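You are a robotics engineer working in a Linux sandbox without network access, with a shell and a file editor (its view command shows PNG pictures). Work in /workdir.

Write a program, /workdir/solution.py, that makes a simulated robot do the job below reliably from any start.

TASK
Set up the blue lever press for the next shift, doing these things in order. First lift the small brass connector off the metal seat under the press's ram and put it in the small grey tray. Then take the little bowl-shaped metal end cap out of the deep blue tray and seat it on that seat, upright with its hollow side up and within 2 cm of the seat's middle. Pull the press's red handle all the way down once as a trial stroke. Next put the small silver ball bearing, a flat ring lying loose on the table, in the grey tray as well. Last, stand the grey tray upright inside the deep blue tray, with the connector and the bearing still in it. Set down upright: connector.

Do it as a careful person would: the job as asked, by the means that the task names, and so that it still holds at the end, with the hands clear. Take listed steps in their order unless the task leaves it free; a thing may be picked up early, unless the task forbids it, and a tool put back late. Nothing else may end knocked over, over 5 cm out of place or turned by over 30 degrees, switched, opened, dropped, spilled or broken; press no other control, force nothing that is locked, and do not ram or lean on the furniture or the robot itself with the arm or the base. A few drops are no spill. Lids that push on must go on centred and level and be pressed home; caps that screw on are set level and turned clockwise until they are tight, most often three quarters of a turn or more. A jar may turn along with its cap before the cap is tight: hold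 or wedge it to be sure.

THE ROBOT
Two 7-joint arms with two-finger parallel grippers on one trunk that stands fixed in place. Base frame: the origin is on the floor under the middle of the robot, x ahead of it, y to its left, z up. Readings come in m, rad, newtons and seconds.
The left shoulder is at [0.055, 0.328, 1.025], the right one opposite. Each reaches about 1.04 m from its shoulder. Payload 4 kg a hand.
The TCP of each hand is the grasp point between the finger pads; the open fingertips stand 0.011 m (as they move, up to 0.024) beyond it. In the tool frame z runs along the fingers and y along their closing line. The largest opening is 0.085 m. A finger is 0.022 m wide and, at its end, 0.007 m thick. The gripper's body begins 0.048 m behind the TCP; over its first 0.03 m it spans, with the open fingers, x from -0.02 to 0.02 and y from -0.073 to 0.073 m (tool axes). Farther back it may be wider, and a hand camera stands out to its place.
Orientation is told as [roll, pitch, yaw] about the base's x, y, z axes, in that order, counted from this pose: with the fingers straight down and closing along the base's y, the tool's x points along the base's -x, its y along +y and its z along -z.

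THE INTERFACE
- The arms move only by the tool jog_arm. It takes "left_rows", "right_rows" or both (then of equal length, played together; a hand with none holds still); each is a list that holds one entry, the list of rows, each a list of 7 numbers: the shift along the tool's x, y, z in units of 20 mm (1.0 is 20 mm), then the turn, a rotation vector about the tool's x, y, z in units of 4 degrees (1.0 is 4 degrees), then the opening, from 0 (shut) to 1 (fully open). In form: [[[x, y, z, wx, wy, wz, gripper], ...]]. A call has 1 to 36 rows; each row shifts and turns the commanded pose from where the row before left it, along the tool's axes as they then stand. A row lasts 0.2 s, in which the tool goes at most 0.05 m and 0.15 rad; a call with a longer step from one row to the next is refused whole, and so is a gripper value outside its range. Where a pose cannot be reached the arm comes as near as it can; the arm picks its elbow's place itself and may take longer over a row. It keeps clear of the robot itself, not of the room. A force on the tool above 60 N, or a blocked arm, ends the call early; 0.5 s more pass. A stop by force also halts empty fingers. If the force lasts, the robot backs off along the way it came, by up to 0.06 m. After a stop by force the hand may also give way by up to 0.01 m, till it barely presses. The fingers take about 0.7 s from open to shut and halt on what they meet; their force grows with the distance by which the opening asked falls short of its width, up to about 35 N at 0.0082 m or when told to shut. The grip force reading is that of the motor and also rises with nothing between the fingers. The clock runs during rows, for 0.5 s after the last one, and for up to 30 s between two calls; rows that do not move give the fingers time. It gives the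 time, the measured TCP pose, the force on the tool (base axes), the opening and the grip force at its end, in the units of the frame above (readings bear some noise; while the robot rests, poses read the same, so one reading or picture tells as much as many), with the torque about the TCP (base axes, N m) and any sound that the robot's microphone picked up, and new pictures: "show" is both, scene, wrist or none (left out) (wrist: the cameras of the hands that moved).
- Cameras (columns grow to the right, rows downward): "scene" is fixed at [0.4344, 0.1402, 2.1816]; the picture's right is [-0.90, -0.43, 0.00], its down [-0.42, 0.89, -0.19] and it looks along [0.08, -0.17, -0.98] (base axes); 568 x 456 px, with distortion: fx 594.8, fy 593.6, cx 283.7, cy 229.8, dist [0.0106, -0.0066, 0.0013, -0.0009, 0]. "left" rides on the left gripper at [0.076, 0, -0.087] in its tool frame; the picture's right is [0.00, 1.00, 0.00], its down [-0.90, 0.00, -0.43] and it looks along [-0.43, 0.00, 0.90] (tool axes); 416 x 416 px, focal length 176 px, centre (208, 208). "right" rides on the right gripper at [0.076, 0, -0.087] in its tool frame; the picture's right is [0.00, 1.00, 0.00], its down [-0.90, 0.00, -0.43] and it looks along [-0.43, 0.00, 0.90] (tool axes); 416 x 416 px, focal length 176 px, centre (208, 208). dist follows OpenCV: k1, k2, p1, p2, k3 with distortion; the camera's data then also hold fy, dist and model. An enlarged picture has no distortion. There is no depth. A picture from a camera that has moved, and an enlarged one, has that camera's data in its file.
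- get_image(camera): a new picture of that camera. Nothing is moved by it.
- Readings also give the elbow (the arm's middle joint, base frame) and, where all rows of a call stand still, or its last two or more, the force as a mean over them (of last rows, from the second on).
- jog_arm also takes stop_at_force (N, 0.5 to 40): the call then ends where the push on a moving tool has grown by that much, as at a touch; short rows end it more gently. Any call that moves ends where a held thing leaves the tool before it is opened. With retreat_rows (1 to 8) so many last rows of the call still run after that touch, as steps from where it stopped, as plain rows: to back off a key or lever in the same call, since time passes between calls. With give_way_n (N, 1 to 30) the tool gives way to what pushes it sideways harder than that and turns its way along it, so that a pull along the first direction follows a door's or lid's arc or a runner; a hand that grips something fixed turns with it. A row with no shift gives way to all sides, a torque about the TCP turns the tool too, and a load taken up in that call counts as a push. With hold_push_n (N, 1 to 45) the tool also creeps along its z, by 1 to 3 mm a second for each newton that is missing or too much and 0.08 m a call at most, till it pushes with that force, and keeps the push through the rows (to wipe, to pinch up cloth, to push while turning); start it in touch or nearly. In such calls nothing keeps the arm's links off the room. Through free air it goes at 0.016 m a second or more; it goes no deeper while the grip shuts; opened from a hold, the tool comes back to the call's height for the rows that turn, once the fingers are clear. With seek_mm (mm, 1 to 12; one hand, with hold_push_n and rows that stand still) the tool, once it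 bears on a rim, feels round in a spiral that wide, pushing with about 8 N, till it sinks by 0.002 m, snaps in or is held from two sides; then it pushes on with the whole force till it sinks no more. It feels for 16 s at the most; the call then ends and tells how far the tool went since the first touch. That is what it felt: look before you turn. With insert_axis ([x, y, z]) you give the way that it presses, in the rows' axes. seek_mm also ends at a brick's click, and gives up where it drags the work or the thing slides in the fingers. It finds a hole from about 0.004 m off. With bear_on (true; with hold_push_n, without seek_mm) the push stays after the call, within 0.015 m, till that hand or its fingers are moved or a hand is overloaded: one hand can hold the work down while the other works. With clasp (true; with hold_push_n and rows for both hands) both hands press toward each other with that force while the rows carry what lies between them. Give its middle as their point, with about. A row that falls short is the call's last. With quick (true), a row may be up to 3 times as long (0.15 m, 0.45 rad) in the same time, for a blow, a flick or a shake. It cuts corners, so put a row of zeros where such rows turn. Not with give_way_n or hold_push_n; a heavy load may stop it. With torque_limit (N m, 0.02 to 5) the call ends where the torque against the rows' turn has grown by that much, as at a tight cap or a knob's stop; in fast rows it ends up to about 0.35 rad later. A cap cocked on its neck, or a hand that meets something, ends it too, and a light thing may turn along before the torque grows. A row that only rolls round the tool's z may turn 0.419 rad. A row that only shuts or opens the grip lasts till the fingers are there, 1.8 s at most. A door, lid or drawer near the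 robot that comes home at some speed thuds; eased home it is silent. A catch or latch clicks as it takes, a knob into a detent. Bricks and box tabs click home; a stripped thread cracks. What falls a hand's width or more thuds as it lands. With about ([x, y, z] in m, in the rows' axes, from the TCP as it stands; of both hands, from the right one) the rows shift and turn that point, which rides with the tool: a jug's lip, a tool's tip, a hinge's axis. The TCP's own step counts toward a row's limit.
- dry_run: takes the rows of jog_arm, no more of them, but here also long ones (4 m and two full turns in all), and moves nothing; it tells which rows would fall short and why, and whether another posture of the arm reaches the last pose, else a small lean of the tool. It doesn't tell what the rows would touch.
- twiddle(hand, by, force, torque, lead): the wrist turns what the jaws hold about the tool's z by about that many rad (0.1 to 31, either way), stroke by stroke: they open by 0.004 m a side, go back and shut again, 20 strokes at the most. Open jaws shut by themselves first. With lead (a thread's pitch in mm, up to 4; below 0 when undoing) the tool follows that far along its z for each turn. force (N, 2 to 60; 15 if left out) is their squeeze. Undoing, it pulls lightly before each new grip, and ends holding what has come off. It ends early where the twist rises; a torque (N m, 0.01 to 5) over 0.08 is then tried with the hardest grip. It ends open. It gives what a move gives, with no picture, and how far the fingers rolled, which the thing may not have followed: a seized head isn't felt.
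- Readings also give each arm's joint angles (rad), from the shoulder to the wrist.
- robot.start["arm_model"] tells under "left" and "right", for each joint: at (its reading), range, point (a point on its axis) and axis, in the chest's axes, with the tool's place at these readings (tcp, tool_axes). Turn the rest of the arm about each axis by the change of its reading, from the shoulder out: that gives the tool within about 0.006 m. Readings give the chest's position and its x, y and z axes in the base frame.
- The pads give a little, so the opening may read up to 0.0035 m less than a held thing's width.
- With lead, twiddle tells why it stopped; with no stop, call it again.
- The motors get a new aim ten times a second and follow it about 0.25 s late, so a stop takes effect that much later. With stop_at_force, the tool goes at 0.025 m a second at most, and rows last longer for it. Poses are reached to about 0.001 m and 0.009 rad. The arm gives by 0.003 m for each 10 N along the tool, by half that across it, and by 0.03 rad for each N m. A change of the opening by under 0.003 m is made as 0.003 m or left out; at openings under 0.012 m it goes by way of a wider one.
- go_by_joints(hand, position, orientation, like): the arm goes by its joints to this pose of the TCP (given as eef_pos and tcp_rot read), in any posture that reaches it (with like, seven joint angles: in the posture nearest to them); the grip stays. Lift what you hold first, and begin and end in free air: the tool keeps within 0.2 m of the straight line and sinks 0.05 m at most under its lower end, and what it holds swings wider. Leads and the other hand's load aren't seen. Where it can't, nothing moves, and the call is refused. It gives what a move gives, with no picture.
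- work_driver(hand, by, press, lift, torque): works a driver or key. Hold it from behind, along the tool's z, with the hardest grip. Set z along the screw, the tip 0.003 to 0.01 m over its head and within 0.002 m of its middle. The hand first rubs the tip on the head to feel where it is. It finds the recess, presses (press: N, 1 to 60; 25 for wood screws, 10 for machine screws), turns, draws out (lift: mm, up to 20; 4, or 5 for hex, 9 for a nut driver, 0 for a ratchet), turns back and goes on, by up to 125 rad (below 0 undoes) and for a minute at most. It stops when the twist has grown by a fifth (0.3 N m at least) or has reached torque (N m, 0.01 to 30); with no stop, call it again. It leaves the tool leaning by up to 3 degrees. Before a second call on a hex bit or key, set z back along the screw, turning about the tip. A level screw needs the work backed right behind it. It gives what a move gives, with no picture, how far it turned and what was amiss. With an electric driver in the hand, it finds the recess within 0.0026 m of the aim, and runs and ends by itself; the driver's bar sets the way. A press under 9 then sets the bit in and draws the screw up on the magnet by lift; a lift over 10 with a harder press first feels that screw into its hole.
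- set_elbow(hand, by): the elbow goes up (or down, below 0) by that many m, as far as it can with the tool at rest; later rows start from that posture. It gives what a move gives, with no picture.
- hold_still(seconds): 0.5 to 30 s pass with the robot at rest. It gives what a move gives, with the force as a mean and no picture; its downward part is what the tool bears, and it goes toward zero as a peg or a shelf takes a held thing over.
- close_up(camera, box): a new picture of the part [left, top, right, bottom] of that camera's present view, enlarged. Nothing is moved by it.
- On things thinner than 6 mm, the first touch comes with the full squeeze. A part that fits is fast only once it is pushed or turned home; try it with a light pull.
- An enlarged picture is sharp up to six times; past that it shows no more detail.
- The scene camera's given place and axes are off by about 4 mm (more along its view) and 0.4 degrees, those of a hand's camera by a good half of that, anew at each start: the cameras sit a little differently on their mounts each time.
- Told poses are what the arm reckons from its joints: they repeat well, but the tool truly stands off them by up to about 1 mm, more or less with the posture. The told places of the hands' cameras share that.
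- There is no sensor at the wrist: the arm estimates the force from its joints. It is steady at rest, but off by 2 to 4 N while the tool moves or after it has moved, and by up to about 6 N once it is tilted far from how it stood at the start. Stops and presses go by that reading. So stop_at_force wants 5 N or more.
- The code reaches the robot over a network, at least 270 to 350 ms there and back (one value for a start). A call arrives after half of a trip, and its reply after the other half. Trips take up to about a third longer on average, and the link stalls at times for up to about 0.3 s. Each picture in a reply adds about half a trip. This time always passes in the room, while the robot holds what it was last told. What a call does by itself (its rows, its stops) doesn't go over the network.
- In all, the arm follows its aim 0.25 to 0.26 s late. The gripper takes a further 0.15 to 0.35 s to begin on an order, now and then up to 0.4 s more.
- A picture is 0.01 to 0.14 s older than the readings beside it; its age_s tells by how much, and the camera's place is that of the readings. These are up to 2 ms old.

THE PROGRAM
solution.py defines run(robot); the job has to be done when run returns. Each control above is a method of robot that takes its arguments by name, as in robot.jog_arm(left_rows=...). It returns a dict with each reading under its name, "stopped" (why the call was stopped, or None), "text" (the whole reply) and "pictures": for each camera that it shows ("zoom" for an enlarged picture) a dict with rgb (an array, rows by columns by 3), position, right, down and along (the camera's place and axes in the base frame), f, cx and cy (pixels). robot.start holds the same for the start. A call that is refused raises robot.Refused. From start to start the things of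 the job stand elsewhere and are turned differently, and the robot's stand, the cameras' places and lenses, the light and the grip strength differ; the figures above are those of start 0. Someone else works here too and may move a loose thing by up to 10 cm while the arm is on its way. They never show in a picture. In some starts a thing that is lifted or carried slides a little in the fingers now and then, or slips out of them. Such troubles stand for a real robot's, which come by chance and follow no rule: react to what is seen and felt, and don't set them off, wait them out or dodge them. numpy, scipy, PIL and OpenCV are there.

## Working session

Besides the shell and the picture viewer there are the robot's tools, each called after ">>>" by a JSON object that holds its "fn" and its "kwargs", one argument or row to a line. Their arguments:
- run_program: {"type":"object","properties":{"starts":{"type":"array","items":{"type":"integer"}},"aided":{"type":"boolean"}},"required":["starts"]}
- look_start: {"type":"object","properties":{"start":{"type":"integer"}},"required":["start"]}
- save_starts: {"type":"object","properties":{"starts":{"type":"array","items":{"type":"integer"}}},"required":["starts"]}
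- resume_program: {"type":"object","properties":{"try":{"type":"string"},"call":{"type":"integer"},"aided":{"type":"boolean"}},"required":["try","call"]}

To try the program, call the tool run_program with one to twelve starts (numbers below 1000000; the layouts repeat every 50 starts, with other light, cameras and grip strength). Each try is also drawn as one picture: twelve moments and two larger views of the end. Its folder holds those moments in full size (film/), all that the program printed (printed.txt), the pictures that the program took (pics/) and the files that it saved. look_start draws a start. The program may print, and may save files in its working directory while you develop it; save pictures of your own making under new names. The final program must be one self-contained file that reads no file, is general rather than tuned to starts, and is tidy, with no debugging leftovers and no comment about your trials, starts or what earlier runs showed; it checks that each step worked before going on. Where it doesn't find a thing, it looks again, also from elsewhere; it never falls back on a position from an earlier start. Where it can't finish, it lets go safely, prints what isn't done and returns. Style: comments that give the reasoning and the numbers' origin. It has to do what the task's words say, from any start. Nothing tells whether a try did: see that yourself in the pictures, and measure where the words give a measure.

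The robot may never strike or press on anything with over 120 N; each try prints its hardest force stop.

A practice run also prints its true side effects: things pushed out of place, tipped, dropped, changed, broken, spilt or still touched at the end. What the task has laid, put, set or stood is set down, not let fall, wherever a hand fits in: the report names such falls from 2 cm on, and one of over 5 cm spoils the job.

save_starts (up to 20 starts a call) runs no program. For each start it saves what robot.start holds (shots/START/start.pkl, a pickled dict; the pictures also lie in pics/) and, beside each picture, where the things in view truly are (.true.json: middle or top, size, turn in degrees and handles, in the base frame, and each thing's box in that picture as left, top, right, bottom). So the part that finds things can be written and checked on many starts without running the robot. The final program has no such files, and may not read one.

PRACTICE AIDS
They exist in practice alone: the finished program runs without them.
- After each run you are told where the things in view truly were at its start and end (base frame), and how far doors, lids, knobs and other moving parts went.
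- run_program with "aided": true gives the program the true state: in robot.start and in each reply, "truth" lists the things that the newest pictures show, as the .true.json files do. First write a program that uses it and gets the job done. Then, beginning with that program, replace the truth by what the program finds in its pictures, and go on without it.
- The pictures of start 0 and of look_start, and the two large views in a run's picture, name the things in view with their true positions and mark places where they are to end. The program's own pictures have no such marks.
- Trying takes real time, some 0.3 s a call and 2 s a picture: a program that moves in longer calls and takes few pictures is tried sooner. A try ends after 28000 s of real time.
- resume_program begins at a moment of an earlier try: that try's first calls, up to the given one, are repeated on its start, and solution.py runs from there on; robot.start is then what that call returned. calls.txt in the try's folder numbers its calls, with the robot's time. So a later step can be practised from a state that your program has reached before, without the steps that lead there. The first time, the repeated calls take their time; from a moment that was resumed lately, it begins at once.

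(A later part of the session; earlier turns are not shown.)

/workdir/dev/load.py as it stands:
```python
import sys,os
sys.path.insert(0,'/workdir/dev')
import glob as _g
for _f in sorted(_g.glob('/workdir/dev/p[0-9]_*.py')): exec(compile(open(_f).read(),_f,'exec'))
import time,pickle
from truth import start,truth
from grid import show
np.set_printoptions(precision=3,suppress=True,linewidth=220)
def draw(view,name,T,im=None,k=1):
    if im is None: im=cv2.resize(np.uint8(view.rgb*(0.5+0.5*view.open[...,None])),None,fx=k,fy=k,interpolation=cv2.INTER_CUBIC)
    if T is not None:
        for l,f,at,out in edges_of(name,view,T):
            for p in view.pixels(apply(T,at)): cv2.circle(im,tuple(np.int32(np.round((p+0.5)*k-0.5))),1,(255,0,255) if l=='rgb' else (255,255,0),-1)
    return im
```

```bash
cd /workdir/dev; cat p3_vision.py
```

```text
# ---------------------------------------------------------------------------
# Seeing.  Every thing has a known shape, so it is found by sliding its edges
# over a picture until the contrast across them is greatest.
# ---------------------------------------------------------------------------
def ramp(x, zero, one):
    return np.clip((x - zero) / (one - zero), 0.0, 1.0)


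def colour_layer(rgb, name):
    """How much each pixel looks like a material; ratios are used, since the light varies."""
    if name == "rgb":
        return np.log(rgb + 25.0)
    r, g, b = rgb[..., 0], rgb[..., 1], rgb[..., 2]
    top = rgb.max(-1) + 15.0
    if name in ("blue", "press"):
        # Green lies 0.2 to 0.35 of the way from red to blue on the tray, 0.5 to 0.65 on the press.
        light = ramp((g - r) / np.maximum(b - r, 10.0), 0.36, 0.50)
        blue = ramp((b - r) / top, 0.15, 0.45) * ramp((b - g) / top, 0.03, 0.16)
        return blue * (light if name == "press" else 1 - light)
    if name == "grey":
        return ramp((rgb.max(-1) - rgb.min(-1)) / top, 0.50, 0.05)
    if name == "red":
        return np.clip((r - np.maximum(g, b)) / top, -0.15, 0.3) / 0.3
    if name == "brass":
        # Its sides mirror the green mat and look olive, but it never has much blue.
        return ramp((np.minimum(r, g + 20) - b) / top, -0.05, 0.22)
    return -top / 150   # "dark"


class View:
    def __init__(self, picture, shift=0.0):
        self.rgb = np.asarray(picture["rgb"], np.float32)
        self.origin = np.array(picture["position"]) + shift
        self.axes = Rotation.from_matrix([picture[k] for k in ("right", "down", "along")]).as_matrix()
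        self.focal = np.array([picture["f"], picture.get("fy", picture["f"])])
        self.centre = np.array([picture["cx"], picture["cy"]]) - 0.5   # to array indices
        self.dist = picture.get("dist")
        self.open = np.ones(self.rgb.shape[:2], np.uint8)   # 0 where something stands in the way
        self.layers = {}

    def pixels(self, points):
        p = (points - self.origin) @ self.axes.T
        xy = p[..., :2] / np.maximum(p[..., 2:], 0.01)
        if self.dist is not None:
            k1, k2, p1, p2, k3 = self.dist
            r2 = np.minimum((xy ** 2).sum(-1, keepdims=True), 2.0)
            xy = xy * (1 + r2 * (k1 + r2 * (k2 + r2 * k3)) + 2 * xy @ [[p2], [p1]]) + r2 * [p2, p1]
        return np.clip(xy * self.focal + self.centre, -1e4, 1e4)

    def scale(self, point):
        """Pixels a metre at this point."""
        return self.focal[0] / max((point - self.origin) @ self.axes[2], 0.01)

    def rays(self, pixels):
        xy = (np.asarray(pixels) - self.centre) / self.focal
        return unit(np.concatenate([xy, np.ones_like(xy[..., :1])], -1)) @ self.axes

    def on_level(self, pixel, z):
        ray = self.rays(pixel)
        return self.origin + ray * (z - self.origin[2]) / ray[2]

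    def down_to(self, z, bench):
        """This view without the pixels whose rays meet something before they come down to height z."""
        rows, columns = self.open.shape
        rays = self.rays(grid(np.arange(1.5, rows, 4), np.arange(1.5, columns, 4))[:, ::-1])
        end = (z - self.origin[2]) / np.minimum(rays[:, 2], -0.02)
        gone = np.zeros(len(rays))
        for _ in range(40):   # each ray may safely go on as far as the nearest solid is away
            on = gone < end
            gone[on] += np.maximum(bench.distance(self.origin + gone[on, None] * rays[on], False), 0) * 1.2
        free = np.uint8(gone >= end).reshape(len(np.arange(1.5, rows, 4)), -1)
        view = copy.copy(self)
        view.open = self.open & cv2.resize(free, (columns, rows), interpolation=cv2.INTER_NEAREST)
        return view

    def shows(self, points, margin=0.0):
        """Which points are in plain view, together with this much round them."""
        size = 2 * int(margin * self.scale(points.mean(0))) + 1
        inner = cv2.erode(self.open, np.ones((size, size), np.uint8), borderValue=0)
        return self.read(inner, points[:, None])[:, 0] > 0

    def hide(self, points, margin=0.0):
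        """Masks out the convex body that has these corners."""
        points = points[(points - self.origin) @ self.axes[2] > 0.01]
        if len(points) >= 3:
            hull = cv2.convexHull(np.int32(self.pixels(points)))
            cv2.fillConvexPoly(self.open, hull, 0)
            cv2.polylines(self.open, [hull], True, 0, int(min(200, 2 * margin * self.scale(points.mean(0)))) + 1)

    def layer(self, name, blur):
        blur = round(2 * np.log2(max(blur, 0.5)))
        if (name, blur) not in self.layers:
            if name not in self.layers:
                self.layers[name] = colour_layer(cv2.GaussianBlur(self.rgb, (0, 0), 0.6), name)
            self.layers[name, blur] = cv2.GaussianBlur(self.layers[name], (0, 0), 2 ** (blur / 2))
        return self.layers[name, blur]

    def read(self, image, points):
        """An image's values at rows of points; zero outside the picture."""
        at = np.float32(self.pixels(points))
        return np.concatenate([cv2.remap(image, part, None, cv2.INTER_LINEAR)
                               for part in np.array_split(at, len(at) // 30000 + 1)])

    def contrast(self, edges, poses, width):
        """At each pose: the mean contrast across the edges (about 0 to 1), and the share in view.

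        edges is a list of (layer, full contrast, points, outward directions) in the thing's axes.
        A material has to lie inside its edge; an "rgb" edge counts whichever side is brighter.
        """
        total, seen, count = 0.0, 0.0, 0
        blur = 0.6 * width * self.scale(apply(poses[0], edges[0][2].mean(0)))
        for name, full, at, out in edges:
            inner, outer = apply(poses, at - width * out), apply(poses, at + width * out)
            step = self.read(self.layer(name, blur), inner) - self.read(self.layer(name, blur), outer)
            if name == "rgb":
                step = np.abs(step).mean(-1)
            visible = self.read(self.open, inner) & self.read(self.open, outer)
            total = total + (visible * step / (np.abs(step) + full)).sum(-1)
            seen, count = seen + visible.sum(-1), count + len(at)
        # A few edges that happen to be in view must not make a good score by themselves.
        return total / np.maximum(seen, 0.45 * count), seen / count


def line_edge(corners, spacing):
    """Points on a level outline that runs anticlockwise, and the directions out of it."""
    line = polyline(corners, spacing)
    return (line[1:] + line[:-1]) / 2, unit(np.cross(np.diff(line, axis=0), UP))


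def ring_edge(radius, z, n=32):
    return circle(radius, z, n), circle(1.0, 0.0, n)


def silhouette(view, T, bodies, spacing):
    """The outline of a union of convex bodies at pose T, as this view sees it."""
    eye = apply(np.linalg.inv(T), view.origin)
    facing = unit(np.concatenate(bodies).mean(0) - eye)
    across = np.linalg.svd(facing[None])[2][1:]

    def flat(points):
        return np.float32(1000 * (points - eye) @ across.T / ((points - eye) @ facing)[:, None])

    hulls = [body[cv2.convexHull(flat(body), returnPoints=False)[:, 0]] for body in bodies]
    at, out = [], []
    for hull in hulls:
        line = polyline([*hull, hull[0]], spacing)
        middle = (line[1:] + line[:-1]) / 2
        normal = unit(np.cross(np.diff(line, axis=0), middle - eye))
        normal *= np.sign(((middle - hull.mean(0)) * normal).sum(-1, keepdims=True))
        bare = np.array([all(cv2.pointPolygonTest(flat(other), p.tolist(), False) < 0
                             for other in hulls if other is not hull)
                         for p in flat(middle + 0.3 * spacing * normal)])
        at.append(middle[bare])
        out.append(normal[bare])
    return np.concatenate(at), np.concatenate(out)


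PRESS_BODIES = [box_corners((-PLATE_HALF[0], -PLATE_HALF[1], TABLE_Z), (*PLATE_HALF, PLATE_Z)),
                box_corners(BEAM_LOW, BEAM_HIGH),
                box_corners((0.030, -0.025, BEAM_HIGH[2]), (0.070, 0.025, 1.185))]
HANDLE_BODY = apply(pose(turn([0, -LEVER_REST, 0]), PIVOT),
                    np.concatenate([circle(HANDLE_RADIUS, z, 12) for z in (HANDLE_FROM, HANDLE_TO)]))


def tray_body(name):
    return box_corners((*-TRAY_HALF[name], 0.003), (*TRAY_HALF[name], TRAY_HEIGHT[name]))


def edges_of(name, view, T):
    """The edges by which a thing at about the pose T is known."""
    if name == "press":
        return [("press", 0.3, *silhouette(view, T, PRESS_BODIES, 0.015)),
                ("red", 0.3, *silhouette(view, T, [HANDLE_BODY], 0.015))]
    if name == "handle":
        return [("red", 0.3, *silhouette(view, T, [HANDLE_BODY], 0.006))]
    if name == "seat":
        # The rim's top mirrors the ceiling and is grey; its sides mirror the blue plate.
        outer, inner = (line_edge(rectangle([h, h], SEAT_Z + SEAT_RIM), 0.004) for h in (SEAT_HALF, POCKET_HALF))
        return [("grey", 0.3, *outer), ("rgb", 0.2, *outer), ("rgb", 0.2, *inner)]
    if name in TRAY_HALF:
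        half, top = TRAY_HALF[name], TRAY_HEIGHT[name]
        return [(name, 0.15, *silhouette(view, T, [tray_body(name)], half[1] / 7)),
                ("rgb", 0.15, *line_edge(rectangle(half, top), half[1] / 4)),
                ("rgb", 0.15, *line_edge(rectangle(half - TRAY_RIM, top), half[1] / 4))]
    if name == "cap":
        return [("rgb", 0.25, *ring_edge(r, z)) for r, z in ((0.018, 0.016), (0.013, 0.016), (0.0237, 0.003))]
    if name == "bearing":
        seal, bore = ring_edge(0.0088, 0.007, 16), ring_edge(0.0056, 0.007, 16)
        return [("red", 0.2, *seal), ("red", 0.2, bore[0], -bore[1]), ("rgb", 0.3, *ring_edge(0.011, 0.007, 16))]
    bodies = [np.concatenate([circle(r, z, 12) for z in heights]) for r, *heights in PART_SHAPE[name]]
    return [("brass", 0.3, *silhouette(view, T, bodies, 0.003))]


# For each thing: the width of the first, coarse search step, and the arm on which a turn acts (0: round).
SEARCH = {"press": (0.012, 0.15), "handle": (0.004, 0.0), "seat": (0.002, 0.0), "blue": (0.008, 0.13),
          "grey": (0.006, 0.085), "cap": (0.002, 0.0), "bearing": (0.0015, 0.0), "connector": (0.002, 0.0)}


def nudged(T, steps):
    """T shifted on the level and turned about its own foot by rows of (dx, dy, dyaw)."""
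    return pose(turn(steps[:, 2:3] * UP) @ T[:3, :3], T[:3, 3] + steps * [1, 1, 0])


def polish(view, name, T, width):
    """Climbs from T to the best fit with ever finer steps; gives the pose, its score and share in view."""
    arm = SEARCH[name][1]
    near = np.arange(-2, 3) / 2
    steps = grid(near, near, near / arm if arm else [0.0])
    finest = max(1.2 / view.scale(T[:3, 3]), SEARCH[name][0] / 5)
    while True:
        edges = edges_of(name, view, T)
        for stride in (width, width / 2) if width > finest else (width, width / 2, width / 4):
            poses = nudged(T, steps * stride)
            score, seen = view.contrast(edges, poses, width)
            T = poses[score.argmax()]
        if width <= finest:
            return T, score.max(), seen[score.argmax()]
        width = max(width / 2, finest)


def search(view, name, spots, turns, tries=4):
    """The best fit of a thing, starting from any of these spots in any of these turns."""
    if not len(spots):
        return None, 0.0, 0.0
    width = max(SEARCH[name][0], 1.0 / view.scale(spots.mean(0)))
    poses, scores = [], []
    for R in turns:
        edges = edges_of(name, view, shifted(R, spots.mean(0)))
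        poses.append(shifted(R, spots))
        scores += [view.contrast(edges, part, width)[0] for part in np.array_split(poses[-1], len(spots) // 5000 + 1)]
    poses, scores, fits = np.concatenate(poses), np.concatenate(scores), []
    while len(fits) < tries and scores.max() > -1:
        T = poses[scores.argmax()]
        fits.append(polish(view, name, T, width))
        # The next try starts from a different hill.
        scores[(np.linalg.norm(poses[:, :3, 3] - T[:3, 3], axis=1) < 2.5 * width)
               & (np.abs(poses[:, :3, 0] @ T[:3, 0]) > 0.95)] = -1
    return max(fits, key=lambda fit: fit[1])


def disc(centre, radius, step):
    line = np.arange(-int(radius / step), int(radius / step) + 1) * step
    offsets = grid(line, line, [0.0])
    return centre + offsets[np.linalg.norm(offsets, axis=1) <= radius]


def yawed(degrees):
    return standing(np.radians(degrees)[:, None] * UP)


def find_press(view):
    """The press is the largest light blue patch; it faces the robot to within a right angle."""
    count, labels, stats, centres = cv2.connectedComponentsWithStats(np.uint8(view.layer("press", 3) > 0.4))
    fits = [(None, 0.0, 0.0)]
    for i in 1 + np.argsort(-stats[1:, cv2.CC_STAT_AREA])[:2]:
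        guess = view.on_level(centres[i], (PLATE_Z + BEAM_HIGH[2]) / 2) * [1, 1, 0]
        turns = yawed(np.degrees(np.arctan2(guess[1], guess[0])) + np.arange(-90, 91, 6))
        fits.append(search(view, "press", disc(guess, 0.15, 0.015), turns))
    return max(fits, key=lambda fit: fit[1])


def find_thing(view, name, spots):
    """Searches only those spots where the thing's colour shows."""
    layer, size, least = {"blue": ("blue", 0.04, 0.3), "grey": ("grey", 0.025, 0.4), "cap": ("grey", 0.010, 0.3),
                          "bearing": ("red", 0.004, -0.35), "connector": ("brass", 0.004, 0.2)}[name]
    if len(spots):
        points = spots + height_of(name) / 2 * UP
        colour = view.read(view.layer(layer, size * view.scale(points.mean(0))), points[:, None])[:, 0]
        spots = spots[colour > least]
    return search(view, name, spots, yawed(np.arange(0, 180, 6) if name in TRAY_HALF else np.zeros(1)))


def mount_error(view, tool):
    """Where a hand's camera truly sits against its told place (tool axes), from the open fingertips."""
    y, z, at, out = 0.0430, 0.0105, [], []
    lines = [([[PAD_HALF, y, z], [-PAD_HALF, y, z], [-PAD_HALF, y, z - 0.030]], [0, -1, 0]),
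             ([[PAD_HALF, y + 0.006, z], [PAD_HALF, y, z]], [0.8, 0, 0.6])]
    for (corners, outward), side in itertools.product(lines, ([1, 1, 1], [1, -1, 1])):
        at.append(polyline(corners, 0.0012)[1:-1] * side)
        out.append(np.tile(np.multiply(outward, side), (len(at[-1]), 1)))
    edges = [("dark", 0.4, np.concatenate(at), np.concatenate(out))]
    best, near = np.zeros(3), np.arange(-4, 5)
    for width, stride in ((0.003, 0.0015), (0.0015, 0.0007), (0.0007, 0.0003), (0.0007, 0.0001)):
        steps = best + grid(near, near, near) * stride
        best = steps[view.contrast(edges, tool @ pose(p=steps), width)[0].argmax()]
    return -best


class Eyes:
    """Takes pictures, corrected for how the cameras sit and masked where the robot is in the way."""

    def __init__(self, rig):
        self.rig = rig
        self.first = {camera: View(picture) for camera, picture in rig.state["pictures"].items()}
        self.first_tool = {hand: rig.tool(hand) for hand in HANDS}
        self.mount = {hand: np.zeros(3) for hand in HANDS}
        self.scene_shift = np.zeros(3)
        for hand in HANDS:
            tips = View(self.picture(hand, rig.tool(hand)[:3, 3], 0.06))
            self.mount[hand] = mount_error(tips, rig.tool(hand))

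    def picture(self, camera, centre=None, radius=0.0):
        """The camera's whole view, or an enlargement that takes in a ball round centre."""
        if centre is not None:
            lens = self.first[camera]
            if camera in HANDS:
                centre = apply(self.first_tool[camera] @ np.linalg.inv(self.rig.tool(camera)), centre)
            size = np.array(lens.open.shape[::-1])
            half = size * max(radius * lens.scale(centre) / size.min(), 1 / 12)   # sharp up to six times
            if half[0] < 0.45 * size[0]:
                middle = np.clip(lens.pixels(centre), half, size - half)
                box = np.round([*(middle - half), *(middle + half)]).astype(int).tolist()
                return self.rig.robot.close_up(camera=camera, box=box)["pictures"]["zoom"]
        return self.rig.robot.get_image(camera=camera)["pictures"][camera]

    def view(self, camera, centre=None, radius=0.0):
        rig, picture = self.rig, self.picture(camera, centre, radius)
        if camera == "scene":
            view = View(picture, self.scene_shift)
            for hand in HANDS:
                centres, radii = rig.body(hand, rig.joints(hand)[None])
                for ball, r in zip(centres[0], radii):
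                    cv2.circle(view.open, np.int32(view.pixels(ball)).tolist(), int(r * view.scale(ball)), 0, -1)
            return view
        tool = rig.tool(camera)
        view = View(picture, tool[:3, :3] @ self.mount[camera])
        view.hide(apply(tool, box_corners(*PALM)))
        for outline, half in finger_outlines(rig.opening(camera)):
            sides = finger_points(outline, half, 1.0)
            for finger in (sides[:2], sides[2:]):
                view.hide(apply(tool, np.concatenate(finger)), 0.001)
        return view
```

```bash
cd /workdir/dev; cat p4_plan.py
```

```text
# ---------------------------------------------------------------------------
# Planning.  A leg takes a thing up with one grip and sets it down elsewhere.
# The ram leaves room only for a leaning hand and the deep tray only for an
# upright one, so a thing may need a stop on the table between two legs.
# ---------------------------------------------------------------------------
Grip = namedtuple("Grip", "tool cost")   # tool: the hand's pose in the thing's axes
# approach and retreat are the empty hand's corners, carry those from the lift to the set-down.
Leg = namedtuple("Leg", "hand grip joints approach carry retreat cost final")

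# Each thing's width where it is held, and the openings with which it is approached and let go.
JAWS = {"connector": (0.011, 0.032, 0.024), "cap": (0.036, 0.056, 0.046),
        "bearing": (0.022, 0.042, 0.032), "grey": (0.017, 0.036, 0.025)}
# The heights between which the pads bear: on the barb above the hexagon, on the cap's cup above the
# seat's rim, on the bearing just off the table, and on the lip of the tray's wall.
BITE = {"connector": (0.012, 0.036), "cap": (0.0065, 0.016), "bearing": (0.0015, 0.007), "grey": (0.033, 0.045)}
LOOK_GAP = 0.04      # the last look is taken this far before a grip or a set-down
TIGHT_ROOM = 0.003   # least gap at a grip or a set-down; the grey tray in the blue one leaves 4.5 mm
CARRY_ROOM = 0.025
SPINS = standing(np.radians(np.arange(0, 360, 10))[:, None] * UP)


def grips_on(name):
    """Grips with a level closing line, which put the middle of what the pads cover on the thing's axis."""
    (low, top), tip = BITE[name], tip_reach(JAWS[name][0])
    pad = grid(np.linspace(-PAD_HALF, PAD_HALF, 23), [0.0], np.linspace(tip - PAD_LONG, tip, 38))
    grips = []
    for lean, camera_up in itertools.product(np.radians([0, 10, 20, 30, 40, 45, 50, 55, 60, 65]), (False, True)):
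        R = leaning(0.0, lean, camera_up)
        face = pad @ R.T
        rise = low - face[:, 2].min() - (0.5 * PAD_HALF * np.sin(lean) if name == "grey" else 0.0)
        tool = pose(R, [-face[face[:, 2] + rise < top, 0].mean(), 0.0, rise])
        # An upright hand bites best, and a camera under a leaning hand sees things too flatly.
        cost = 0.6 * lean if camera_up else 1.2 * lean + 5 * max(0.0, lean - 0.4)
        if name == "grey":
            x, y = TRAY_HALF[name] - TRAY_RIM / 2
            walls = [(-x, 0, np.pi / 2), (-x, 0, -np.pi / 2), (0, -y, 0), (0, -y, np.pi)]
            grips += [Grip(standing(wall) @ tool, cost) for wall in walls[::1 if lean else 2]]
        else:
            grips.append(Grip(tool, cost))
        if name == "bearing" and lean < 0.6:   # a short bite, for when it lies against something
            grips.append(Grip(shifted(tool, [-0.006, 0, 0]), cost + 1.5))
    return grips


def alike(name, poses):
    """All the poses in which a thing looks the same."""
    return (poses.reshape(-1, 1, 4, 4) @ (SPINS[::18] if name in TRAY_HALF else SPINS)).reshape(-1, 4, 4)


def riders(bench, name):
    """The thing and whatever lies in it."""
    if name not in TRAY_HALF or name not in bench.things:
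        return [name]
    return [name] + [n for n in bench.things if n not in (name, "blue") and lies_in(bench, n, name)]


def lies_in(bench, name, tray):
    local = apply(np.linalg.inv(bench.things[tray]), bench.things[name][:3, 3])
    return bool(np.all(np.abs(local[:2]) < TRAY_HALF[tray] - TRAY_RIM + 0.005) and local[2] > 0)


def backed_off(bench, tools, by):
    """Poses on the way out: straight up, but from under the ram 1 cm up and then back along the fingers."""
    under = np.linalg.norm(tools[..., :2, 3] - bench.press[:2, 3], axis=-1, keepdims=True) < 0.075
    first = min(by, 0.01)
    return shifted(tools, first * UP + (by - first) * np.where(under, -tools[..., :3, 2], UP))


def way_out(bench, tool, width, load, room, least):
    """Corners from a grip or a set-down to the nearest pose that has this much room, or None."""
    reaches = np.array([r for r in np.arange(0.01, 0.22, 0.01)])
    poses = np.array([backed_off(bench, tool, r) for r in reaches])
    gaps = bench.room(poses, width, load)
    free = np.flatnonzero((gaps >= room) & (reaches > least - 1e-6))
    return [poses[0], poses[free[0]]] if len(free) and gaps[:free[0]].min() >= TIGHT_ROOM else None


def way_across(bench, A, B, width, load):
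    """The lowest clear corners between two poses: straight, over the trays, or round the press's front."""
    top = max(A[2, 3], B[2, 3])
    middle = pose(turn(rotvec_of(B[:3, :3] @ A[:3, :3].T) / 2) @ A[:3, :3], (A[:3, 3] + B[:3, 3]) / 2)
    for aside, extra in itertools.product((0.0, 0.08, 0.16), (None, 0.0, 0.04, 0.08, 0.12)):
        corners = [shifted(middle, -aside * bench.press[:3, 0])]
        if extra is not None:
            corners = [shifted(T, (top + extra - T[2, 3]) * UP) for T in (A, corners[0], B)]
        path = through([A, *corners, B], 0.02, 0.15)
        if all(bench.room(part, width, load).min() >= CARRY_ROOM - 0.004 for part in (path[::4], path)):
            return corners
    return None


def best_posture(rig, hand, path, bench, joints=None, lever=True):
    """The joint angles from which the arm best follows a path, and a cost; None if it cannot."""
    arm = rig.arms[hand]
    starts = arm.postures(path[0]) if joints is None else joints[None]
    least = JOINT_SLACK if joints is None else min(JOINT_SLACK, arm.slack(joints) / 2)
    if not len(starts) or arm.stretch(path).max() > 0.985:
        return None
    q, good = arm.track(starts, path)
    slack = arm.slack(q).min(1)
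    good &= slack > least
    if not good.any():
        return None
    q, slack = q[good], slack[good]
    room = rig.arm_room(hand, q[:, ::2].reshape(-1, 7), bench, lever).reshape(len(q), -1).min(1)
    # Joints that race mean a nearly straight wrist or shoulder, where the prediction is poor.
    racing = np.abs(np.diff(q, axis=1)).max((1, 2))
    cost = (ramp(slack, 0.45, JOINT_SLACK) + ramp(room, 0.06, 0.01) + 2 * ramp(racing, 0.2, 0.5)
            + 0.04 * np.abs(q[:, 0] - rig.joints(hand)).sum(1) + np.where((room < 0.01) | (racing > 0.5), np.inf, 0))
    return (q[cost.argmin(), 0], cost.min()) if np.isfinite(cost.min()) else None


def end_costs(rig, bench, things, grip, width, load):
    """For each hand, the cost of holding a thing at each of these poses; infinite where it cannot."""
    tools = things @ grip.tool
    stretch = {hand: arm.stretch(tools) for hand, arm in rig.arms.items()}
    costs = {hand: np.where((s > 0.3) & (s < 0.97), ramp(s, 0.85, 0.97) + ramp(s, 0.5, 0.3), np.inf)
             for hand, s in stretch.items()}
    near = np.isfinite(np.minimum(*costs.values())) & (np.abs(tools[:, 2, 1]) < 0.1) & (tools[:, 2, 2] < -0.3)
    shared = np.full(len(tools), np.inf)
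    if near.any():
        room = bench.room(tools[near], width, load)
        sight = bench.sight(apply(backed_off(bench, tools[near], LOOK_GAP), CAMERA_AT), things[near, :3, 3])
        shared[near] = np.where(room < TIGHT_ROOM, np.inf, 2 * ramp(room, 0.014, 0.0) + ramp(sight, 0.012, 0.0))
    return {hand: cost + shared for hand, cost in costs.items()}


def plan_leg(rig, bench, name, goals, goal_costs, held=None, patience=40):
    """The best leg to one of the goal poses, or None.  held: (hand, grip) if the thing is in a hand."""
    width, wide, loose = JAWS[name]
    clear = bench.without(*riders(bench, name))
    around = bench if name == "grey" else clear
    sources = alike(name, bench.things[name])
    options = []
    for grip in [held[1]] if held else grips_on(name):
        load = apply(np.linalg.inv(grip.tool), thing_cloud(name))
        if held:
            sources = (rig.aim[held[0]] @ np.linalg.inv(grip.tool))[None]
            takes = {held[0]: np.zeros(1)}
        else:
            takes = end_costs(rig, around, sources, grip, wide, None)
        if not any(np.isfinite(cost).any() for cost in takes.values()):
            continue
        puts = end_costs(rig, clear, goals, grip, loose, load)
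        for hand, take in takes.items():
            # The first joint turns the hand for free as it sweeps from one place to the other.
            def twist(poses):
                out = poses[:, :2, 3] - rig.arms[hand].shoulder[:2]
                return np.arctan2(poses[:, 1, 1], poses[:, 0, 1]) - np.arctan2(out[:, 1], out[:, 0])

            turning = np.abs(wrap(twist(goals @ grip.tool) - twist(sources @ grip.tool)[:, None]))
            cost = grip.cost + take[:, None] + puts[hand] + goal_costs + 0.3 * turning
            # Each further choice with the same hand and grip counts for less, so that others get their turn.
            for rank in range(8):
                i, j = np.unravel_index(cost.argmin(), cost.shape)
                if np.isfinite(cost[i, j]):
                    options.append((cost[i, j], hand, grip, load, sources[i], goals[j]))
                cost[i] += 0.1
                cost[:, j] += 0.1
                cost[i, j] = np.inf

    best = None
    for cost, hand, grip, load, source, goal in sorted(options, key=lambda option: option[0])[:patience]:
        if best and cost > best.cost - 0.5:
            break
        take, put = source @ grip.tool, goal @ grip.tool
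        approach = [] if held else way_out(around, take, wide, None, SWING_ROOM + 0.01, 0.10)
        lift = way_out(clear, take, width, load, CARRY_ROOM, 0.01 if held else LOOK_GAP)
        lower = way_out(clear, put, width, load, CARRY_ROOM, LOOK_GAP)
        retreat = way_out(clear.having(name, goal) if name == "grey" else clear, put, loose, None, SWING_ROOM + 0.01, 0.10)
        if approach is None or not (lift and lower and retreat):
            continue
        across = way_across(clear, lift[-1], lower[-1], width, load)
        if across is None:
            continue
        approach, carry = [*approach[::-1], take], [*lift, *across, *lower[::-1], put]
        posture = best_posture(rig, hand, through(approach + carry + retreat, 0.04, 0.15), clear,
                               rig.joints(hand) if held else None)
        if posture and (best is None or cost + posture[1] < best.cost):
            best = Leg(hand, grip, posture[0], approach, carry, retreat, cost + posture[1], True)
    return best


def resting_places(rig, bench, name):
    """Free spots on the table, the roomiest and handiest first; each as the poses that fit there."""
    clear = bench.without(*riders(bench, name))
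    outline = thing_cloud(name)
    size = np.linalg.norm(outline[:, :2], axis=1).min()
    local = grid(*(np.arange(a, b, 0.02) for a, b in TABLE_SPAN.T), [TABLE_Z])
    spots = apply(bench.press, local)
    room = clear.distance(spots, False) - size
    far = np.array([np.linalg.norm((spots - arm.shoulder)[:, :2], axis=1) for arm in rig.arms.values()])
    cost = (2 * ramp(room, 0.10, 0.02) + ramp(np.abs(far - 0.6), 0.04, 0.15).sum(0)
            + np.linalg.norm(spots - bench.things[name][:3, 3], axis=1) + ~bench.on_table(spots, size + 0.08)
            + np.where(bench.on_table(spots, size + 0.02) & (room > 0.02), 0.0, np.inf))
    # The cap waits near the press; the tray keeps out of the hand's way to it.
    to_press = np.linalg.norm(local[:, :2], axis=1)
    cost += 3 * ramp(to_press, 0.35, 0.2) if name == "grey" else to_press
    while np.isfinite(cost.min()):
        spot = spots[cost.argmin()]
        poses = pose(bench.press[:3, :3], spot) @ SPINS
        edge = apply(poses, outline)
        fits = bench.on_table(edge, 0.015).all(1) & (clear.distance(edge, False).min(1) > 0.02)
        cost[np.linalg.norm(spots - spot, axis=1) < (0.05 if fits.any() else 0.01)] = np.inf
        if fits.any():
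            yield poses[fits]


def plan_transfer(rig, bench, name, goals, goal_costs, held=None):
    """The next leg: to the goal if that can be done well, else to a place from which it can."""
    best = plan_leg(rig, bench, name, goals, goal_costs, held)
    stop_cost = 3.0   # a second grip is worth it only where the direct leg is cramped
    for count, stops in enumerate(itertools.islice(resting_places(rig, bench, name), 25)):
        if best and (count >= 3 or best.cost < stop_cost + 1.5):
            break
        first = plan_leg(rig, bench, name, stops, 0.0, held, 12)
        if first:
            there = bench.without(*riders(bench, name)).having(name, first.carry[-1] @ np.linalg.inv(first.grip.tool))
            second = plan_leg(rig, there, name, goals, goal_costs, None, 12)
            if second:
                cost = stop_cost + max(first.cost, second.cost)
                if best is None or cost < best.cost:
                    best = first._replace(cost=cost, final=False)
    if best is None:
        raise Setback(f"no way to move the {name} was found")
    return best


def goals_for(bench, name):
    """The poses in which a thing may end, and a cost for each."""
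    if name == "cap":
        return alike(name, shifted(bench.press, SEAT_Z * UP)), 0.0
    if name == "grey":
        # Off the middle, to leave room at one end for the finger outside the wall.
        return alike(name, bench.things["blue"]) @ pose(p=[0.0227, 0, TRAY_FLOOR]), 0.0
    # The connector keeps off the tray's ends, where a finger will come in to carry the tray.
    x = np.linspace(-0.024, 0.024, 5) if name == "connector" else np.linspace(-0.045, 0.045, 5)
    spots = grid(x, [-0.022, 0.0, 0.022], [TRAY_FLOOR])
    goals = alike(name, bench.things["grey"] @ pose(p=spots))
    return goals, np.repeat(10 * np.linalg.norm(spots[:, :2], axis=1) * (name == "connector"), len(SPINS))


def plan_peek(rig, bench, point):
    """The hand and joint angles from which a hand's camera best sees a point."""
    turns = np.concatenate([SPINS @ pose(leaning(0.0, lean, True)) for lean in np.radians([0, 25, 45, 60])])
    tools = np.concatenate([pose(p=point) @ turns @ pose(p=-CAMERA_AT - far * CAMERA_ALONG) for far in (0.26, 0.34)])
    eyes = apply(tools, CAMERA_AT)
    cost = (3 * ramp(bench.sight(eyes, point), 0.04, 0.0) + 2 * np.linalg.norm(eyes - point, axis=1)
            - unit(eyes - point)[:, 2] + np.where(bench.room(tools, MAX_OPENING) > 0.055, 0.0, np.inf))
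    options = [(cost[i] + ramp(stretch, 0.85, 0.97) + 0.1 * np.linalg.norm(rig.tool(hand)[:3, 3] - point), hand, i)
               for hand, arm in rig.arms.items() for i, stretch in enumerate(arm.stretch(tools))
               if 0.4 < stretch < 0.97 and np.isfinite(cost[i])]
    best = None
    for cost, hand, i in sorted(options)[:40]:
        posture = best_posture(rig, hand, tools[[i, i]], bench)
        if posture and (best is None or cost + posture[1] < best[0]):
            best = (cost + posture[1], hand, posture[0])
    if best is None:
        raise Setback("no place to look from was found")
    return best[1:]


GRIP_REACH = 0.285   # where the handle is held, along the lever


def stroke_poses(press, fingers, follow, flip, angles):
    """Tool poses on the handle.  The fingers' direction turns by a share of the lever's turn."""
    z = turn(np.outer(follow * (LEVER_REST - angles), [0, 1, 0])) @ fingers
    along = np.column_stack([-np.sin(angles), np.zeros(len(angles)), np.cos(angles)])
    y = flip * unit(np.cross(z, along))
    return press @ pose(np.stack([np.cross(y, z), y, z], -1), PIVOT + GRIP_REACH * along - 0.006 * z)


def plan_stroke(rig, bench):
    """The hand, its joints before the handle, and stroke_poses' settings for it.

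    The hand comes from the side as far as it can: a finger then lies on top of the
    handle and presses it down, so the stroke does not depend on friction.
    """
    angles = LEVER_REST + np.linspace(0, LEVER_SWEEP + 0.06, 16)
    lever = np.column_stack([-np.sin(angles), np.zeros(len(angles)), np.cos(angles)]) @ bench.press[:3, :3].T
    options = []
    for hand, side, dip, follow, flip in itertools.product(HANDS, np.radians([-75, -60, -45, -30, 30, 45, 60, 75]),
                                                           np.radians([-15, 0, 15]), (0.0, 0.3), (1, -1)):
        style = (turn(side * UP) @ [np.cos(dip), 0, -np.sin(dip)], follow, flip)
        arc = stroke_poses(bench.press, *style, angles)
        # Held too aslant, the handle's end would foul the fingers' links.
        slant = np.abs((arc[:, :3, 2] * lever).sum(1)).max()
        path = np.concatenate([through([arc[0] @ pose(p=-0.10 * UP), arc[0]]), arc[1:]])
        stretch = rig.arms[hand].stretch(path).max()
        if slant < 0.65 and stretch < 0.97:
            options.append((2 * np.cos(side) + slant + ramp(stretch, 0.85, 0.97), hand, style, path))
    best = None
    for cost, hand, style, path in sorted(options, key=lambda option: option[0]):
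        if best and cost > best[0] - 0.2:
            break
        if bench.room(path, MAX_OPENING, lever=False).min() > CARRY_ROOM:
            posture = best_posture(rig, hand, path, bench, lever=False)
            if posture and (best is None or cost + posture[1] < best[0]):
                best = (cost + posture[1], hand, posture[0], style)
    if best is None:
        raise Setback("no way to pull the handle was found")
    return best[1:]
```

```bash
cd /workdir/dev; cat p5_job.py; cat x_debug.py; cat mk.sh; cat logs.py
```

```text
# ---------------------------------------------------------------------------
# The job.
# ---------------------------------------------------------------------------
# The least score at which a fit counts as the thing.
SURE = {"press": 0.4, "seat": 0.25, "handle": 0.35, "blue": 0.42, "grey": 0.35,
        "cap": 0.28, "bearing": 0.28, "connector": 0.3}
HOME = {"connector": "grey", "bearing": "grey", "grey": "blue", "cap": "seat"}
MOVED_BY = 0.12      # someone may move a thing by 10 cm
CAP_CENTRED = 0.0018   # the ram, 22 mm thick, has to pass into the cap's hollow of 26 mm


class Job:
    def __init__(self, robot):
        self.rig = Rig(robot)
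        self.eyes = Eyes(self.rig)
        self.bench = None
        self.held = None       # (name, hand, grip) while something is carried
        self.stroked = False

    # ----- looking ---------------------------------------------------------
    def record(self, name, T):
        """Notes a new pose; what lies in a tray has gone along with it."""
        if name in self.bench.things:
            before = self.bench.things[name]
            if name in TRAY_HALF:
                T = max(alike(name, T), key=lambda same: same[:3, 0] @ before[:3, 0])
                for rider in riders(self.bench, name)[1:]:
                    self.bench.things[rider] = T @ np.linalg.inv(before) @ self.bench.things[rider]
        self.bench.things[name] = T

    def fit(self, view, name, spots):
        """Looks for a thing standing at any of these spots, and records it if it is there."""
        clear = self.bench.without(*riders(self.bench, name))
        spots = np.column_stack([spots[:, :2], clear.level(spots[:, :2])])
        fits = []
        for part in (spots[spots[:, 2] < PLATE_Z], spots[spots[:, 2] >= PLATE_Z]):
            if len(part):
                fits.append(find_thing(view.down_to(part[:, 2].max() + height_of(name), clear), name, part))
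        T, score, _ = max(fits, key=lambda fit: fit[1])
        if score < SURE[name]:
            return False
        # A round part is given the press's turn, so that grips square to the press are among those tried.
        self.record(name, T if name in TRAY_HALF else pose(self.bench.press[:3, :3], T[:3, 3]))
        return True

    def view(self, camera, centre=None, radius=0.0):
        view = self.eyes.view(camera, centre, radius)
        if self.held:
            name, hand, grip = self.held
            view.hide(apply(self.rig.tool(hand) @ np.linalg.inv(grip.tool), thing_cloud(name)), 0.002)
        return view

    def see(self, camera, name, reach):
        """Whether a thing is seen within reach of its place on record."""
        place = self.bench.things[name][:3, 3]
        view = self.view(camera, place + height_of(name) / 2 * UP, reach + radius_of(name) + 0.008)
        return self.fit(view, name, disc(place, reach, SEARCH[name][0]))

    def see_seat(self, hand, reach):
        """Corrects the press's place by a near look at the seat.  Returns the correction."""
        press = self.bench.press
        view = self.view(hand, press[:3, 3] + SEAT_Z * UP, reach + 0.05).down_to(SEAT_Z + SEAT_RIM, self.bench)
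        T, score, _ = search(view, "seat", disc(press[:3, 3], reach, SEARCH["seat"][0]), [pose(press[:3, :3])])
        if score < SURE["seat"]:
            raise Setback("the seat was not seen")
        self.bench.press = T
        return T[:3, 3] - press[:3, 3]

    def peek(self, point):
        hand, joints = plan_peek(self.rig, self.bench, point)
        self.rig.go(hand, joints, self.bench)
        self.rig.grip(hand, MAX_OPENING)
        return hand

    def hunt(self, name, near):
        """Searches the whole table, with the scene camera first and a hand's where that cannot see."""
        for hand in HANDS:
            self.rig.park(hand, self.bench)
        clear = self.bench.without(*riders(self.bench, name))
        spots = apply(clear.press, grid(*(np.arange(a, b, SEARCH[name][0]) for a, b in TABLE_SPAN.T), [0.0]))
        spots[:, 2] = clear.level(spots[:, :2])
        whole = self.view("scene")
        if name in TRAY_HALF:
            if self.fit(whole, name, spots):
                return
        else:   # too small to be sure of in the whole picture, which only says where to begin
            spots = spots[clear.distance(spots + 0.006 * UP, False) > 0.005]
            hint = find_thing(whole.down_to(TABLE_Z + 0.02, clear), name, spots)[0]
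            near = near if near is not None or hint is None else hint[:3, 3]
        near = spots.mean(0) if near is None else near
        from_above = whole.down_to(TABLE_Z + 0.02, clear).shows(spots) & (name in PART_SHAPE)
        unseen = np.ones(len(spots), bool)
        for _ in range(24):
            spot = spots[(np.linalg.norm(spots - near, axis=1) + 0.3 * ~from_above + 9 * ~unseen).argmin()]
            apart = np.linalg.norm(spots - spot, axis=1)
            if from_above[apart.argmin()]:
                view = self.view("scene", spot, 0.16)
                from_above &= apart > 0.14
            else:
                view = self.view(self.peek(spot))
                unseen &= apart > 0.04
            if self.fit(view, name, spots[apart < 0.2]):
                return
            unseen &= ~(view.down_to(TABLE_Z + 0.02, clear).shows(spots, 0.015) & (apart < 0.2))
            if not unseen.any():
                break
        raise Setback(f"the {name} was not found")

    def check_trays(self):
        """Whether the scene camera shows that a tray has been moved; its record is then put right."""
        whole, moved = self.view("scene"), False
        for name in [n for n in TRAY_HALF if n in self.bench.things]:
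            before = self.bench.things[name]
            clear = self.bench.without(*riders(self.bench, name))
            T, score, seen = polish(whole.down_to(before[2, 3] + height_of(name), clear), name, before, 0.004)
            if seen > 0.5 and (score < SURE[name] or np.linalg.norm(T[:3, 3] - before[:3, 3]) > 0.008):
                moved |= self.fit(whole, name, disc(before[:3, 3], MOVED_BY, SEARCH[name][0]))
        return moved

    def survey(self):
        for hand in HANDS:   # this leads away from the table, so it needs no knowledge of it
            self.rig.swing(hand, [self.rig.parked[hand]])
        press, score, _ = find_press(self.view("scene"))
        if score < SURE["press"]:
            raise Setback("the press was not found")
        self.bench = Bench(press)
        for name in TRAY_HALF:
            self.hunt(name, None)
        # The scene camera may be 15 mm off, but alike for all things: the seat tells by how much.
        seat = press[:3, 3] + SEAT_Z * UP
        hand = self.peek(seat)
        shift = self.see_seat(hand, 0.03)
        self.eyes.scene_shift += shift
        self.bench.things = {name: shifted(T, shift) for name, T in self.bench.things.items()}
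        self.bench.things["connector"] = pose(p=seat + shift)
        if not self.see(hand, "connector", 0.03):
            self.hunt("connector", seat)

    def find(self, name):
        """Makes sure of where a thing is now."""
        near = self.bench.things.get(name, self.bench.things["blue"] if name == "cap" else None)
        if name in self.bench.things and self.see("scene", name, 0.015):
            return
        self.hunt(name, None if near is None else near[:3, 3])

    def follow(self, hand, name):
        """Looks at a thing from the hand.  Returns the small correction to its pose on record."""
        if name == "seat":
            return pose(p=self.see_seat(hand, 0.008))
        before = self.bench.things[name]
        if not (self.see(hand, name, 0.015) or self.see(hand, name, MOVED_BY)):
            self.doubted.add(name)
            raise Setback(f"the {name} is not where it was")
        change = self.bench.things[name] @ np.linalg.inv(before)
        outline = apply(before, thing_cloud(name))
        if np.linalg.norm(apply(change, outline) - outline, axis=1).max() > 0.015:
            raise Setback(f"the {name} has been moved")
        return change

    def in_hand(self):
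        """The grip as the hand's camera sees it, since the thing may have shifted between the fingers."""
        name, hand, grip = self.held
        tool = self.rig.tool(hand)
        guess = tool @ np.linalg.inv(grip.tool)
        view = self.eyes.view(hand, guess[:3, 3], radius_of(name) + 0.012)
        T, score, _ = search(view, name, disc(guess[:3, 3], 0.010, SEARCH[name][0]), [pose(guess[:3, :3])])
        return np.linalg.inv(T) @ tool if score > SURE[name] else grip.tool

    def at_home(self, name):
        T = self.bench.things[name]
        if name == "cap":
            return np.linalg.norm(T[:3, 3] - self.bench.press[:3, 3] - SEAT_Z * UP) < CAP_CENTRED
        return lies_in(self.bench, name, HOME[name])

    # ----- handling --------------------------------------------------------
    def holds(self, hand, name):
        # The pads give, so the opening reads up to 3.5 mm less than the thing's width.
        return -0.0045 < self.rig.opening(hand) - JAWS[name][0] < 0.003

    def take(self, name, leg):
        rig, hand, tool = self.rig, leg.hand, leg.approach[-1]
        rig.grip(hand, JAWS[name][1])
        rig.go(hand, leg.joints, self.bench)
        if self.check_trays():
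            raise Setback("a tray has been moved")
        for gap in (LOOK_GAP, 0.0):
            tool = self.follow(hand, name) @ tool
            around = self.bench if name == "grey" else self.bench.without(name)
            if around.room(tool[None], JAWS[name][1])[0] < TIGHT_ROOM / 2:
                raise Setback(f"the grip on the {name} is too cramped")
            if gap:
                rig.move(hand, backed_off(self.bench, tool, gap), step=0.012)
        rig.move(hand, backed_off(self.bench, tool, 0.01), step=0.008)
        if rig.feel(hand, tool, 8, 0.003) and np.linalg.norm(rig.tool(hand)[:3, 3] - tool[:3, 3]) > 0.003:
            raise Setback(f"the fingers met something on the way to the {name}")
        rig.grip(hand, 0.0)
        if not self.holds(hand, name):
            self.doubted.add(name)
            raise Setback(f"the grip on the {name} missed")
        self.held = (name, hand, leg.grip)
        rig.move(hand, backed_off(self.bench, rig.aim[hand], 0.01), step=0.004)

    def put(self, name, leg):
        rig, hand, tool = self.rig, leg.hand, leg.carry[-1]
        goal = tool @ np.linalg.inv(leg.grip.tool)
        rig.move(hand, *leg.carry[1:-2], step=0.015)
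        if self.check_trays():
            raise Setback("a tray has been moved")
        tight = leg.final and name in ("cap", "grey")
        if leg.final:
            goal = self.follow(hand, HOME[name]) @ goal
        tool = goal @ (self.in_hand() if tight else leg.grip.tool)
        if name == "cap" and leg.final:   # once more from just above the seat's rim
            rig.move(hand, backed_off(self.bench, tool, 0.01), step=0.008)
            goal = self.follow(hand, "seat") @ goal
            tool = goal @ self.in_hand() @ np.linalg.inv(rig.tool(hand)) @ rig.aim[hand]
        above = backed_off(self.bench, tool, 0.01)
        rig.move(hand, shifted(above, (rig.aim[hand][2, 3] - above[2, 3]) * UP))
        # The force reading wanders by a few newtons, so a touch counts only when it comes twice.
        for goal_now, step in ((above, 0.005), (shifted(tool, -0.002 * UP), 0.0015)):
            if rig.feel(hand, goal_now, 6, step) and (rig.aim[hand][2, 3] < tool[2, 3] + 0.001
                                                       or rig.feel(hand, goal_now, 6, 0.0015)):
                break
        if rig.tool(hand)[2, 3] > tool[2, 3] + 0.012:
            raise Setback(f"something is in the way of the {name}")
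        if not self.holds(hand, name):
            raise Setback(f"the {name} slipped")
        rig.grip(hand, JAWS[name][2])
        self.held = None
        self.record(name, goal)
        drift = rig.aim[hand][:3, 3] - leg.carry[-1][:3, 3]
        rig.move(hand, *[shifted(T, drift) for T in leg.retreat], step=0.012)
        rig.grip(hand, 0.07)   # so that the camera sees past the fingers
        if name == "cap" and leg.final:
            self.follow(hand, "seat")
        self.follow(hand, name)

    def withdraw(self):
        """After a setback: notes whether the load is lost, and brings the hands out into the open."""
        rig = self.rig
        if self.held and not self.holds(self.held[1], self.held[0]):
            name, hand, grip = self.held
            under = apply(rig.tool(hand), np.linalg.inv(grip.tool)[:3, 3])
            self.record(name, pose(self.bench.things[name][:3, :3], [*under[:2], TABLE_Z]))
            self.doubted.update(riders(self.bench, name))
            self.held = None
        for hand in HANDS:
            if self.held and self.held[1] == hand:
                continue
            if rig.asked[hand] == 0.0:
                rig.grip(hand, rig.opening(hand) + 0.01)
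            poses = np.array([backed_off(self.bench, rig.aim[hand], by) for by in np.arange(0, 0.2, 0.01)])
            free = np.flatnonzero(self.bench.room(poses, rig.asked[hand]) > SWING_ROOM)
            if len(free) and free[0]:
                rig.move(hand, poses[1], poses[free[0]], step=0.012)

    def bring(self, name, only_nearer=False):
        """Brings a thing home, in as many legs and with as many fresh starts as it takes."""
        for _ in range(12):
            try:
                for doubted in [n for n in ("blue", "grey", *PART_SHAPE) if n in self.doubted and not self.held]:
                    self.find(doubted)
                    self.doubted.discard(doubted)
                if not self.held and self.at_home(name):
                    return
                leg = plan_transfer(self.rig, self.bench.without("cap") if only_nearer else self.bench, name,
                                    *goals_for(self.bench, name), self.held and self.held[1:])
                if only_nearer and leg.final and not self.held:
                    return
                if not self.held:
                    self.take(name, leg)
                self.put(name, leg)
            except Setback as why:
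                print(f"{name}: {why}; looking again")
                self.withdraw()
        raise Setback(f"the {name} could not be brought to its place")

    def stroke(self):
        rig = self.rig
        hand, joints, style = plan_stroke(rig, self.bench)

        def arc(*degrees):
            return stroke_poses(self.bench.press, *style, LEVER_REST + np.radians(np.arange(*degrees)))

        def swept():
            x, _, z = apply(np.linalg.inv(self.bench.press) @ rig.tool(hand), 0.006 * UP) - PIVOT
            return np.degrees(np.arctan2(-x, z) - LEVER_REST)

        rig.grip(hand, MAX_OPENING)
        rig.go(hand, joints, self.bench)
        rest = arc(0, 1)[0]
        rig.move(hand, rest, step=0.012)
        try:
            if not 0.02 < rig.grip(hand, 0.0) < 0.034:
                raise Setback("the grip on the handle missed")
            # The ram reaches the height of the cap's rim at 73 degrees; from 68 on the hand feels for the stop.
            why = rig.play(hand, arc(2, 69, 2)) or rig.play(hand, arc(68.5, 86, 0.5), stop_at_force=20)
            reached = swept()
            print("stroke", reached, why, rig.force(hand), rig.opening(hand))
            self.stroked = reached > np.degrees(LEVER_SWEEP) - 2 and rig.opening(hand) > 0.02
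        finally:
            # The lever is sprung: it is led back up, not let fly.
            if rig.opening(hand) > 0.02:
                rig.play(hand, arc(0, max(swept(), 0.1), 2.5)[::-1])
            rig.grip(hand, MAX_OPENING)
            rig.move(hand, rig.aim[hand] @ pose(p=-0.10 * UP), step=0.012)
        if not self.stroked:
            raise Setback("the handle did not go all the way down")

    def work(self):
        self.doubted = {"cap", "bearing"}
        self.survey()
        self.bring("grey", only_nearer=True)
        self.bring("connector")
        self.bring("cap")
        self.stroke()
        self.bring("bearing")
        self.bring("grey")
        for hand in HANDS:
            self.rig.park(hand, self.bench)


def run(robot):
    Job(robot).work()


# ======================= development hooks (not part of the final file) =======================
import pickle, time, traceback
np.set_printoptions(precision=4, suppress=True, linewidth=200)
_D = dict(truth={}, n=0, t=0, cam='', t0=time.time())
_NAMES = {'hose connector': 'connector', 'end cap': 'cap', 'ball bearing': 'bearing', 'ball bearing tray': 'grey',
          'end cap tray': 'blue', 'lever press nest': 'seat', 'lever press handle': 'handle'}
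class _Spy:
    def __init__(s, r): s.r = r; s.start = r.start; s.Refused = r.Refused; s.note(r.start)
    def note(s, out):
        _D['t'] = out.get('t', _D['t'])
        if out.get('pictures'):
            _D['truth'] = {_NAMES[t['name']]: t for t in out.get('truth') or [] if t['name'] in _NAMES}
    def __getattr__(s, k):
        def f(**kw):
            out = getattr(s.r, k)(**kw); s.note(out); _D['n'] += 1
            if 'camera' in kw: _D['cam'] = kw['camera'] + ('z' if 'box' in kw else '')
            else:
                h = kw.get('hand') or ('left' if 'left_rows' in kw else 'right')
                extra = [l for l in out['text'].split('\n') if not l.startswith(('t:', 'left_', 'right_', 'chest')) and 'allow a turn' not in l and l.strip()]
                if extra or 'stop_at_force' in kw:
                    print('   #%d t%.0f %s %s' % (_D['n'], _D['t'], k, h), out[h + '_eef_pos'], 'F', out[h + '_contact_force'], 'op', out[h + '_opening'], ' '.join(extra)[:150])
            return out
        return f
_search = search
_LOG = []
def search(view, name, spots, turns, tries=4):
    T, sc, seen = _search(view, name, spots, turns, tries)
    t = _D['truth'].get('seat' if name == 'press' else name); e = ''
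    if t and T is not None:
        p = np.array(t.get('centre', t.get('top')))
        e = 'err %5.1f %5.1f' % tuple((T[:2, 3] - p[:2]) * 1e3)
        if name in TRAY_HALF: e += ' yaw %.1f' % np.degrees(wrap(place_of(T)[2] - np.radians(t['yaw']), np.pi))
        if t.get('tilt'): e += ' TILT %s' % t['tilt']
        if 'foot_top_z' in t: e += ' dz %.0f' % ((T[2, 3] - t['foot_top_z'][0]) * 1e3)
    print('   #%d t%.0f see %-9s %-6s s%.2f v%.2f' % (_D['n'], _D['t'], name, _D['cam'], sc, seen), None if T is None else T[:3, 3], e)
    v = copy.copy(view); v.layers = {}; v.rgb = cv2.imencode('.png', np.uint8(view.rgb))[1]; v.open = cv2.imencode('.png', view.open)[1]
    _LOG.append(dict(n=_D['n'], cam=_D['cam'], name=name, view=v.__dict__, T=T, score=sc, seen=seen, truth=_D['truth'],
                     centre=spots.mean(0) if len(spots) else None, nspots=len(spots)))
    return T, sc, seen
def _wrap(cls, name):
    g = getattr(cls, name)
    def f(self, *a, **k):
        d = ''
        if a and isinstance(a[-1], Leg):
            L = a[-1]; R = L.grip.tool
            d = '%s %s lean %.0f%s cost %.1f final %s' % (a[0], L.hand, np.degrees(np.arccos(min(1, -R[2, 2]))), 'u' if R[2, 0] > 1e-3 else 'd', L.cost, L.final)
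        elif a: d = str(a[0])
        print('#%d t%.0f [%.0fs] %s %s' % (_D['n'], _D['t'], time.time() - _D['t0'], name, d))
        return g(self, *a, **k)
    setattr(cls, name, f)
for _n in ('take', 'put', 'stroke', 'hunt', 'peek', 'withdraw'): _wrap(Job, _n)
_grip = Rig.grip
def _g(self, hand, width):
    o = _grip(self, hand, width)
    if width == 0: print('   #%d shut: %.4f' % (_D['n'], o), self.force(hand))
    return o
Rig.grip = _g
_einit = Eyes.__init__
def _e(self, rig): _einit(self, rig); print('mount', self.mount)
Eyes.__init__ = _e
_run = run
def run(robot):
    try: _run(_Spy(robot))
    except Exception: print(traceback.format_exc())
    finally: pickle.dump(_LOG, open('log.pkl', 'wb'))
    print('END #%d t%.0f [%.0fs]' % (_D['n'], _D['t'], time.time() - _D['t0']))
#!/bin/bash
cd /workdir/dev
if [ "$1" = final ]; then cat p[0-9]_*.py > ../solution.py; else cat p[0-9]_*.py x_debug.py > ../solution.py; fi
python -c "import ast;ast.parse(open('/workdir/solution.py').read())" && wc -l ../solution.py
from load import *
import glob
def rd(run):
    L=pickle.load(open(glob.glob(f'/workdir/runs/{run}*/log.pkl')[0],'rb'))
    for e in L: e['run']=run
    return L
def vw(e):
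    v=View.__new__(View); v.__dict__.update(e['view']); v.rgb=np.float32(cv2.imdecode(v.rgb,1)); v.open=cv2.imdecode(v.open,0); v.layers={}; return v
def tile(e,size=400,T='own',marks=True):
    v=vw(e); k=size/v.rgb.shape[0]; im=draw(v,e['name'],(e['T'] if isinstance(T,str) else T) if marks else None,k=k)
    cv2.putText(im,'%s #%d %s %.2f'%(e['run'],e['n'],e['name'],e['score']),(4,16),0,0.5,(255,255,255),3);cv2.putText(im,'%s #%d %s %.2f'%(e['run'],e['n'],e['name'],e['score']),(4,16),0,0.5,(0,0,0),1); return im
if __name__=='__main__':
    L=rd(sys.argv[1]); ns=set(map(int,sys.argv[2:]))
    show([tile(e) for e in L if e['n'] in ns and e['T'] is not None],4)
```

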